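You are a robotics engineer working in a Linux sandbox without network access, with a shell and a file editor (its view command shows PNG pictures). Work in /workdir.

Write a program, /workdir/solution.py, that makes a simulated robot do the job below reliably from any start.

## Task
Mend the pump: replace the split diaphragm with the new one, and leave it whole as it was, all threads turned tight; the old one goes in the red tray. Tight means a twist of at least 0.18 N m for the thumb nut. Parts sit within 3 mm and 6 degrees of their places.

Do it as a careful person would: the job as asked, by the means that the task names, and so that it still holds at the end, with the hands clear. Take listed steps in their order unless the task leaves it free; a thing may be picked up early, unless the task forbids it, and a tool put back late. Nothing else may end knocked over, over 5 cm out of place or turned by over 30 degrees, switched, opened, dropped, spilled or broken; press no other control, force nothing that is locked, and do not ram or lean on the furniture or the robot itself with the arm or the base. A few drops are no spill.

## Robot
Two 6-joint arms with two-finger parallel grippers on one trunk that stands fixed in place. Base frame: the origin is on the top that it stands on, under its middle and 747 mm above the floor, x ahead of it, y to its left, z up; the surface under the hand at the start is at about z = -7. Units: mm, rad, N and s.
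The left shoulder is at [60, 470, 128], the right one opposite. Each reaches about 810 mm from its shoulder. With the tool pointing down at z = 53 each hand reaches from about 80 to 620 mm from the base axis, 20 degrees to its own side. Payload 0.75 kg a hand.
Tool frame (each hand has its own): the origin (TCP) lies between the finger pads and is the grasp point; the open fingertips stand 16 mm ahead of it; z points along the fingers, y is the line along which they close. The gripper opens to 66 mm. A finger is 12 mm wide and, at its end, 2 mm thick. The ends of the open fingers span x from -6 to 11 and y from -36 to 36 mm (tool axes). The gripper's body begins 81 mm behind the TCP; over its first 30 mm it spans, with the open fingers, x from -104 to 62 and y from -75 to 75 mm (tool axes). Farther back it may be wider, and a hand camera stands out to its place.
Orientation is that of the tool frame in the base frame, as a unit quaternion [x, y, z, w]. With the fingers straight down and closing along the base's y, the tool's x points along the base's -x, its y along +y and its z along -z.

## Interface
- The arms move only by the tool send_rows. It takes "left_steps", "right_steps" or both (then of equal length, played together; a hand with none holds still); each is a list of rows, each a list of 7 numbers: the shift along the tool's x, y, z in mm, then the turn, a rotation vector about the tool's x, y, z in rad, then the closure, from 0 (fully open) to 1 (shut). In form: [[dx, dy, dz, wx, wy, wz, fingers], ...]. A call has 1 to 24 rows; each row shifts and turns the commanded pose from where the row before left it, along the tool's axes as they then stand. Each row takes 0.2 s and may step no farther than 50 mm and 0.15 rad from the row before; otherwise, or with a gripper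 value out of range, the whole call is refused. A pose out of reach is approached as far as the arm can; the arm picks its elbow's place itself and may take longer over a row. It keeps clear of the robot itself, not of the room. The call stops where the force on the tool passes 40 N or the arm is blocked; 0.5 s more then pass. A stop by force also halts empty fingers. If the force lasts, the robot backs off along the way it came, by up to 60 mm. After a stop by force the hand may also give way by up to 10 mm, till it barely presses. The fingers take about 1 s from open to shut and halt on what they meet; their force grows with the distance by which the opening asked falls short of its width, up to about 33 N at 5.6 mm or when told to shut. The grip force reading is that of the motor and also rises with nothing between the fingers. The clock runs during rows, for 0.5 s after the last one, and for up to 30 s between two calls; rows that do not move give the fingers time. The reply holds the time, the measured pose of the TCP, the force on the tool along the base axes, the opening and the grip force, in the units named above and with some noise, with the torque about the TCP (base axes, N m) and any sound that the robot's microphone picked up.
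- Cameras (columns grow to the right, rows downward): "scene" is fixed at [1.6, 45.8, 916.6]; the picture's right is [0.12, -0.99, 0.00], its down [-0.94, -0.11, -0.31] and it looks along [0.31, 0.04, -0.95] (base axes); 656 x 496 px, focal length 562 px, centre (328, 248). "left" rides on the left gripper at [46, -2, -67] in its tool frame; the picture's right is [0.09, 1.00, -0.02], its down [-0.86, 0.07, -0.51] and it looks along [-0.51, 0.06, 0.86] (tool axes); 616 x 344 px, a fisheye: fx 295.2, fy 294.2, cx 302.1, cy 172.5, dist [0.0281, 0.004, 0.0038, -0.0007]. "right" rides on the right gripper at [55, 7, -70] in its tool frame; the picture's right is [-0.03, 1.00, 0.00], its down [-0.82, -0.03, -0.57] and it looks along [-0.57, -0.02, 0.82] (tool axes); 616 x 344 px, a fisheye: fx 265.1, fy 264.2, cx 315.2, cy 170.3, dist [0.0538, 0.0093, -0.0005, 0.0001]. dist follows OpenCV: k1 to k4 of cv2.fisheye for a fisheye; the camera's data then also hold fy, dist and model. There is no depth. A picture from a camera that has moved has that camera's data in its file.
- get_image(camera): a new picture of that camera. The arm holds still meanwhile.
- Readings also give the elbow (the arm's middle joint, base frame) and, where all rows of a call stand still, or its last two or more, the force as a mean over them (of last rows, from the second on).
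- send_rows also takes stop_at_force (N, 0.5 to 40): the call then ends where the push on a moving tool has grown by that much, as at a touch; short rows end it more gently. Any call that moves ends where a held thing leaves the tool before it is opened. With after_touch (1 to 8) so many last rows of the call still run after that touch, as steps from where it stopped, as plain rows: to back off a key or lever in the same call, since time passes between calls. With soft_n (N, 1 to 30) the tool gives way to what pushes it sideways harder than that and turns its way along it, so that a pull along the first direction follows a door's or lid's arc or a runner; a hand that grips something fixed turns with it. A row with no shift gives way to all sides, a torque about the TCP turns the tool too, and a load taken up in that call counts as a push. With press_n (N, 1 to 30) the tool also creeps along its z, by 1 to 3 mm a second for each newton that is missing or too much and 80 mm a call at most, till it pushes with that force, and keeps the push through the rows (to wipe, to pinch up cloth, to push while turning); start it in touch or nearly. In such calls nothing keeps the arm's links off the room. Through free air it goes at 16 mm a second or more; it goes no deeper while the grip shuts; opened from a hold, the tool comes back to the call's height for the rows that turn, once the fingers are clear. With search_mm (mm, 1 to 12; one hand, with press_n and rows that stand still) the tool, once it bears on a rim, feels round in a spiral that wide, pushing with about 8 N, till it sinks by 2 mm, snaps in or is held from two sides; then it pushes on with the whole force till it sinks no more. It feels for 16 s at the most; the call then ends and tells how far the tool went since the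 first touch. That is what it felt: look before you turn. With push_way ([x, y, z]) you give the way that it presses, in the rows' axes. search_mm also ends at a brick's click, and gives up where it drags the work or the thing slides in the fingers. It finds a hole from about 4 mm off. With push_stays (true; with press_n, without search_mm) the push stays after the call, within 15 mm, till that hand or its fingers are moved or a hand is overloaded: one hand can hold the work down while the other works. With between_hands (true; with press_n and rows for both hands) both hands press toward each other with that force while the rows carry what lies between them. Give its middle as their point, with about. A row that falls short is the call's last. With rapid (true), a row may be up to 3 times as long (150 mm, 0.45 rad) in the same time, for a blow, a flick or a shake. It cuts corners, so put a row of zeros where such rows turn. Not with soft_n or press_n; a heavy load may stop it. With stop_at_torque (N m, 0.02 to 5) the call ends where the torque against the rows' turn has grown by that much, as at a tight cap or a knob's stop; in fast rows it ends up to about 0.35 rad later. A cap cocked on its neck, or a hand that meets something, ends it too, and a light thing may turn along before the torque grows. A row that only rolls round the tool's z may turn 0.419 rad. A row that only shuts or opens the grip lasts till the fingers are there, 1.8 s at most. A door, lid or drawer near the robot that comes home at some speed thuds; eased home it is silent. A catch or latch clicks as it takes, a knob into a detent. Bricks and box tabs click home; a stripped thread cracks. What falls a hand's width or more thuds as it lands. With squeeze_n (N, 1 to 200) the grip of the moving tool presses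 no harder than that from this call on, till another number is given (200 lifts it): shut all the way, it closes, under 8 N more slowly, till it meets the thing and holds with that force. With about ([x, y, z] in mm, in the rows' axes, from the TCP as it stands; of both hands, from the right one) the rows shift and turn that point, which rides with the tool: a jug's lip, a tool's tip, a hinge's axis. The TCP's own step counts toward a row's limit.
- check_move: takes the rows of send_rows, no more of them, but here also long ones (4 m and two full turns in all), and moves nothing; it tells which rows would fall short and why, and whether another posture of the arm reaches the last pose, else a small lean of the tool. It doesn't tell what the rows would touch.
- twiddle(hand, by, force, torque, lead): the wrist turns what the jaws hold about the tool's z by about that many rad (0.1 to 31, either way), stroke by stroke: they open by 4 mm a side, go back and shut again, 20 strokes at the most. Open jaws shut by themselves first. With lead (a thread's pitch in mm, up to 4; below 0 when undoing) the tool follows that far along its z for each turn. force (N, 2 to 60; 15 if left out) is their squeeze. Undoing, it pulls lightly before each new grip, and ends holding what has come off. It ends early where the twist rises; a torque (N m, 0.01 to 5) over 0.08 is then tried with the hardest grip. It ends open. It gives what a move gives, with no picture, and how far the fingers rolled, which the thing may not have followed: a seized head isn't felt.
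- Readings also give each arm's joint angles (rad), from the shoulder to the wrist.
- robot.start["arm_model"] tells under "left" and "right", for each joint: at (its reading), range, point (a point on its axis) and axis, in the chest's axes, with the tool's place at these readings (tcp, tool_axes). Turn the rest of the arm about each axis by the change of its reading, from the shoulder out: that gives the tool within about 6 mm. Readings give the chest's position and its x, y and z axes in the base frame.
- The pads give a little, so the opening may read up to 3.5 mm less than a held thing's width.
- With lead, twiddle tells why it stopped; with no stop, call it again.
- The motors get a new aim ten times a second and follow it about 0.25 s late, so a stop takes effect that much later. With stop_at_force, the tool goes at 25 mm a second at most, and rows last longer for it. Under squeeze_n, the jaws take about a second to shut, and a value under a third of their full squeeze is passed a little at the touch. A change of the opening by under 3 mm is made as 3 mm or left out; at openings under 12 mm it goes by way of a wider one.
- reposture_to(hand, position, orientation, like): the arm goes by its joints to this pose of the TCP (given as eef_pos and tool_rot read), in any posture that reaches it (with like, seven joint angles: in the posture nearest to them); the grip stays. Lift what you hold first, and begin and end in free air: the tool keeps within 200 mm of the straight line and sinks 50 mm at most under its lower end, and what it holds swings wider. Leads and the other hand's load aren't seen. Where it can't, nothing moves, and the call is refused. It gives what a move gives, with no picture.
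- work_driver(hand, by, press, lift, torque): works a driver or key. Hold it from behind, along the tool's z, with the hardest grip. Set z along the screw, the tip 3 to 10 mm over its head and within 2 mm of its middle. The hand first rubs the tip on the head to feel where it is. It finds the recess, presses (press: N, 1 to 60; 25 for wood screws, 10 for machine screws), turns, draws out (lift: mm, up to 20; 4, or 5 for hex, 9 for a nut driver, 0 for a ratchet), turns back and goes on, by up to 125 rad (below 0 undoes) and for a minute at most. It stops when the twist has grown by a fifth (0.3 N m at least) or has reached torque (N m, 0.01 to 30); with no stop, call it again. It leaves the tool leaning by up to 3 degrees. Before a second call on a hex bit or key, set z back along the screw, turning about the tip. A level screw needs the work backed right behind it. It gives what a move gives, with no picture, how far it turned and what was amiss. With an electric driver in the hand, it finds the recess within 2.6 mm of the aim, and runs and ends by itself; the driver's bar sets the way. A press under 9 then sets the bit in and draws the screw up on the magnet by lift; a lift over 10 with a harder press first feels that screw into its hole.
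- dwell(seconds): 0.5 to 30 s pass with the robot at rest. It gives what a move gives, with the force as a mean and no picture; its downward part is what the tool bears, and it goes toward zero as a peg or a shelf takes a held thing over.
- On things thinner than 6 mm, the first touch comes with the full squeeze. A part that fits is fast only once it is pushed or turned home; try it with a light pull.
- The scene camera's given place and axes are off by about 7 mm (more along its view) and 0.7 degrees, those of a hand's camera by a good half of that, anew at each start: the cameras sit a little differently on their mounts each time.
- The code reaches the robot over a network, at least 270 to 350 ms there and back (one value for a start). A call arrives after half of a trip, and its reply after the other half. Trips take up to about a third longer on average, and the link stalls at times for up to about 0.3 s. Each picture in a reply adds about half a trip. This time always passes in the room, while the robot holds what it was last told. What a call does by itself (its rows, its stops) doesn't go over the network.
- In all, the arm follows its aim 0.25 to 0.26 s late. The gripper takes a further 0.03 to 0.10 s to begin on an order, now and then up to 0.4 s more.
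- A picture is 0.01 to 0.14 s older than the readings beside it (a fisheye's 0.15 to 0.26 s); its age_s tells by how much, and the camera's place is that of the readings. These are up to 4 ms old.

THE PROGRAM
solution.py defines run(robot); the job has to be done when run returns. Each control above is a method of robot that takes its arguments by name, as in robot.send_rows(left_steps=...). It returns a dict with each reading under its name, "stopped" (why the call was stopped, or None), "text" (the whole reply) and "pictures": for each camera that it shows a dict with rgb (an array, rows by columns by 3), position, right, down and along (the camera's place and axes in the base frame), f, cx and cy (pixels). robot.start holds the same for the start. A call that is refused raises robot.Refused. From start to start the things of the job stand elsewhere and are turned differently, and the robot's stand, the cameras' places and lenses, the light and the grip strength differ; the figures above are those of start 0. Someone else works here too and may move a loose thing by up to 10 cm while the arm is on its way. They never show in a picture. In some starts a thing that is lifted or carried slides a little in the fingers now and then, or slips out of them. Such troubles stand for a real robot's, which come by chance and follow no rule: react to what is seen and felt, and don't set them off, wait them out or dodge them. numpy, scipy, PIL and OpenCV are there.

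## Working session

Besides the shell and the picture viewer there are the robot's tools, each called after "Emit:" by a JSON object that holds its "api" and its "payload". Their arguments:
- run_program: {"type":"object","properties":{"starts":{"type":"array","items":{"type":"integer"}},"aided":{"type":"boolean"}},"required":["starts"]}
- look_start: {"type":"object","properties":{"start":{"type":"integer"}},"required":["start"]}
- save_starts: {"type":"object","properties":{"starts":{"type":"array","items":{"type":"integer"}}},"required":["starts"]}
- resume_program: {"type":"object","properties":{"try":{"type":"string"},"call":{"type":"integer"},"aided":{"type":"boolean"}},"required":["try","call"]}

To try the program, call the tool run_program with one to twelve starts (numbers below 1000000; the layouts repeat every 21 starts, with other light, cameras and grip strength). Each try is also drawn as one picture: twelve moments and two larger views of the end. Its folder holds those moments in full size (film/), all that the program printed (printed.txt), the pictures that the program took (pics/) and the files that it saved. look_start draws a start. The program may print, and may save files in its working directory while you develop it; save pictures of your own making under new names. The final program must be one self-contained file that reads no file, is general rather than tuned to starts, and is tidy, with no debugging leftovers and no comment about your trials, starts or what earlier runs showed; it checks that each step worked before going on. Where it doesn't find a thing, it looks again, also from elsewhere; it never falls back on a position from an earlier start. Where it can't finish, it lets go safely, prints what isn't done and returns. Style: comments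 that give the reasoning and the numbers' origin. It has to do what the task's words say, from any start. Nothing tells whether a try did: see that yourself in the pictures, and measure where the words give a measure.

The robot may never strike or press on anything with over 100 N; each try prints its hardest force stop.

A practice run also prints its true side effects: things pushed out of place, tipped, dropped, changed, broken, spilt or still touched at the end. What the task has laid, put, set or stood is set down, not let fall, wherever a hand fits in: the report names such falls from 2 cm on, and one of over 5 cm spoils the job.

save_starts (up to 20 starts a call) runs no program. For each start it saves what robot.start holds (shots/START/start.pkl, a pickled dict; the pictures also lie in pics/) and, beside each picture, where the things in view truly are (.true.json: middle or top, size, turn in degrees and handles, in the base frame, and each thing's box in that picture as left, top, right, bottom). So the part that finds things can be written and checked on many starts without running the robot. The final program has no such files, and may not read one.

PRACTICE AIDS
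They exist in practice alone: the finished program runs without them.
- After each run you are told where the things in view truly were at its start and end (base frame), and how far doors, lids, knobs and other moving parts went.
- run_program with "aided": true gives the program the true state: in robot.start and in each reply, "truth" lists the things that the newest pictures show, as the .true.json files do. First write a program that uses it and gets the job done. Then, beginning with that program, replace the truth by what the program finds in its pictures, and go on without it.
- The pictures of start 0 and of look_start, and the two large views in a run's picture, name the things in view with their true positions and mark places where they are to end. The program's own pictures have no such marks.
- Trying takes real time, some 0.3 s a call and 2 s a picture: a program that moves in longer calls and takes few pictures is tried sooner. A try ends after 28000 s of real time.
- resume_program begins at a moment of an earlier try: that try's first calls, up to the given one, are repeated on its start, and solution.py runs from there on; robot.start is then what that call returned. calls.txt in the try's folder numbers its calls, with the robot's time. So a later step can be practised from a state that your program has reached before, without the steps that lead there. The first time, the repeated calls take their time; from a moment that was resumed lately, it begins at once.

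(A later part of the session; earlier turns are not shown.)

View /workdir/view/a.jpg

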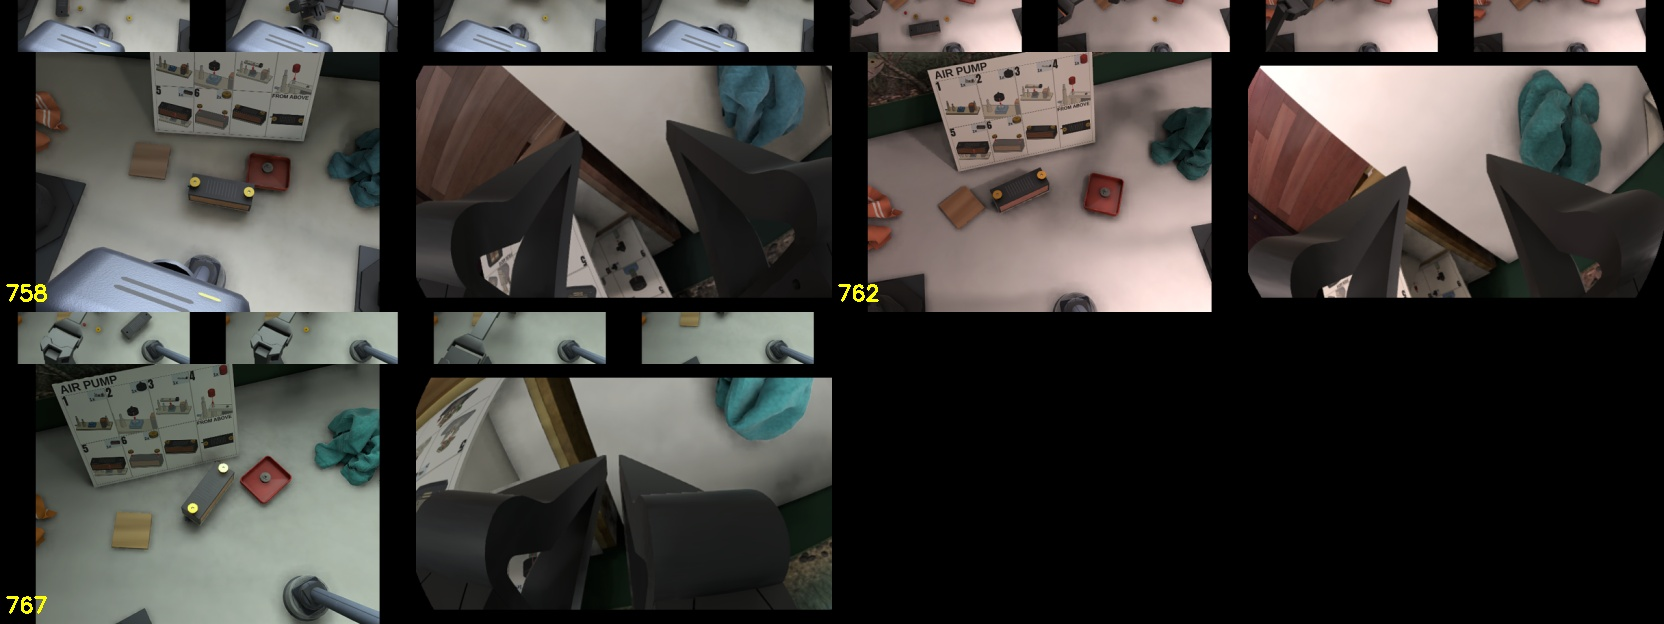

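View /workdir/view/b.jpg

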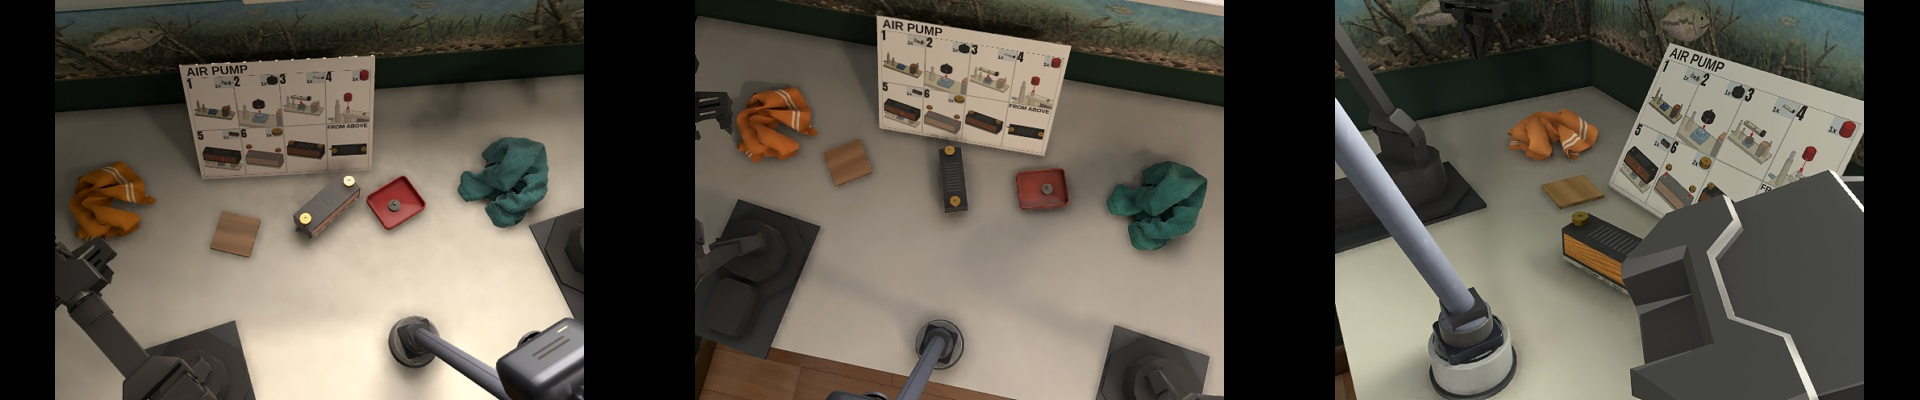

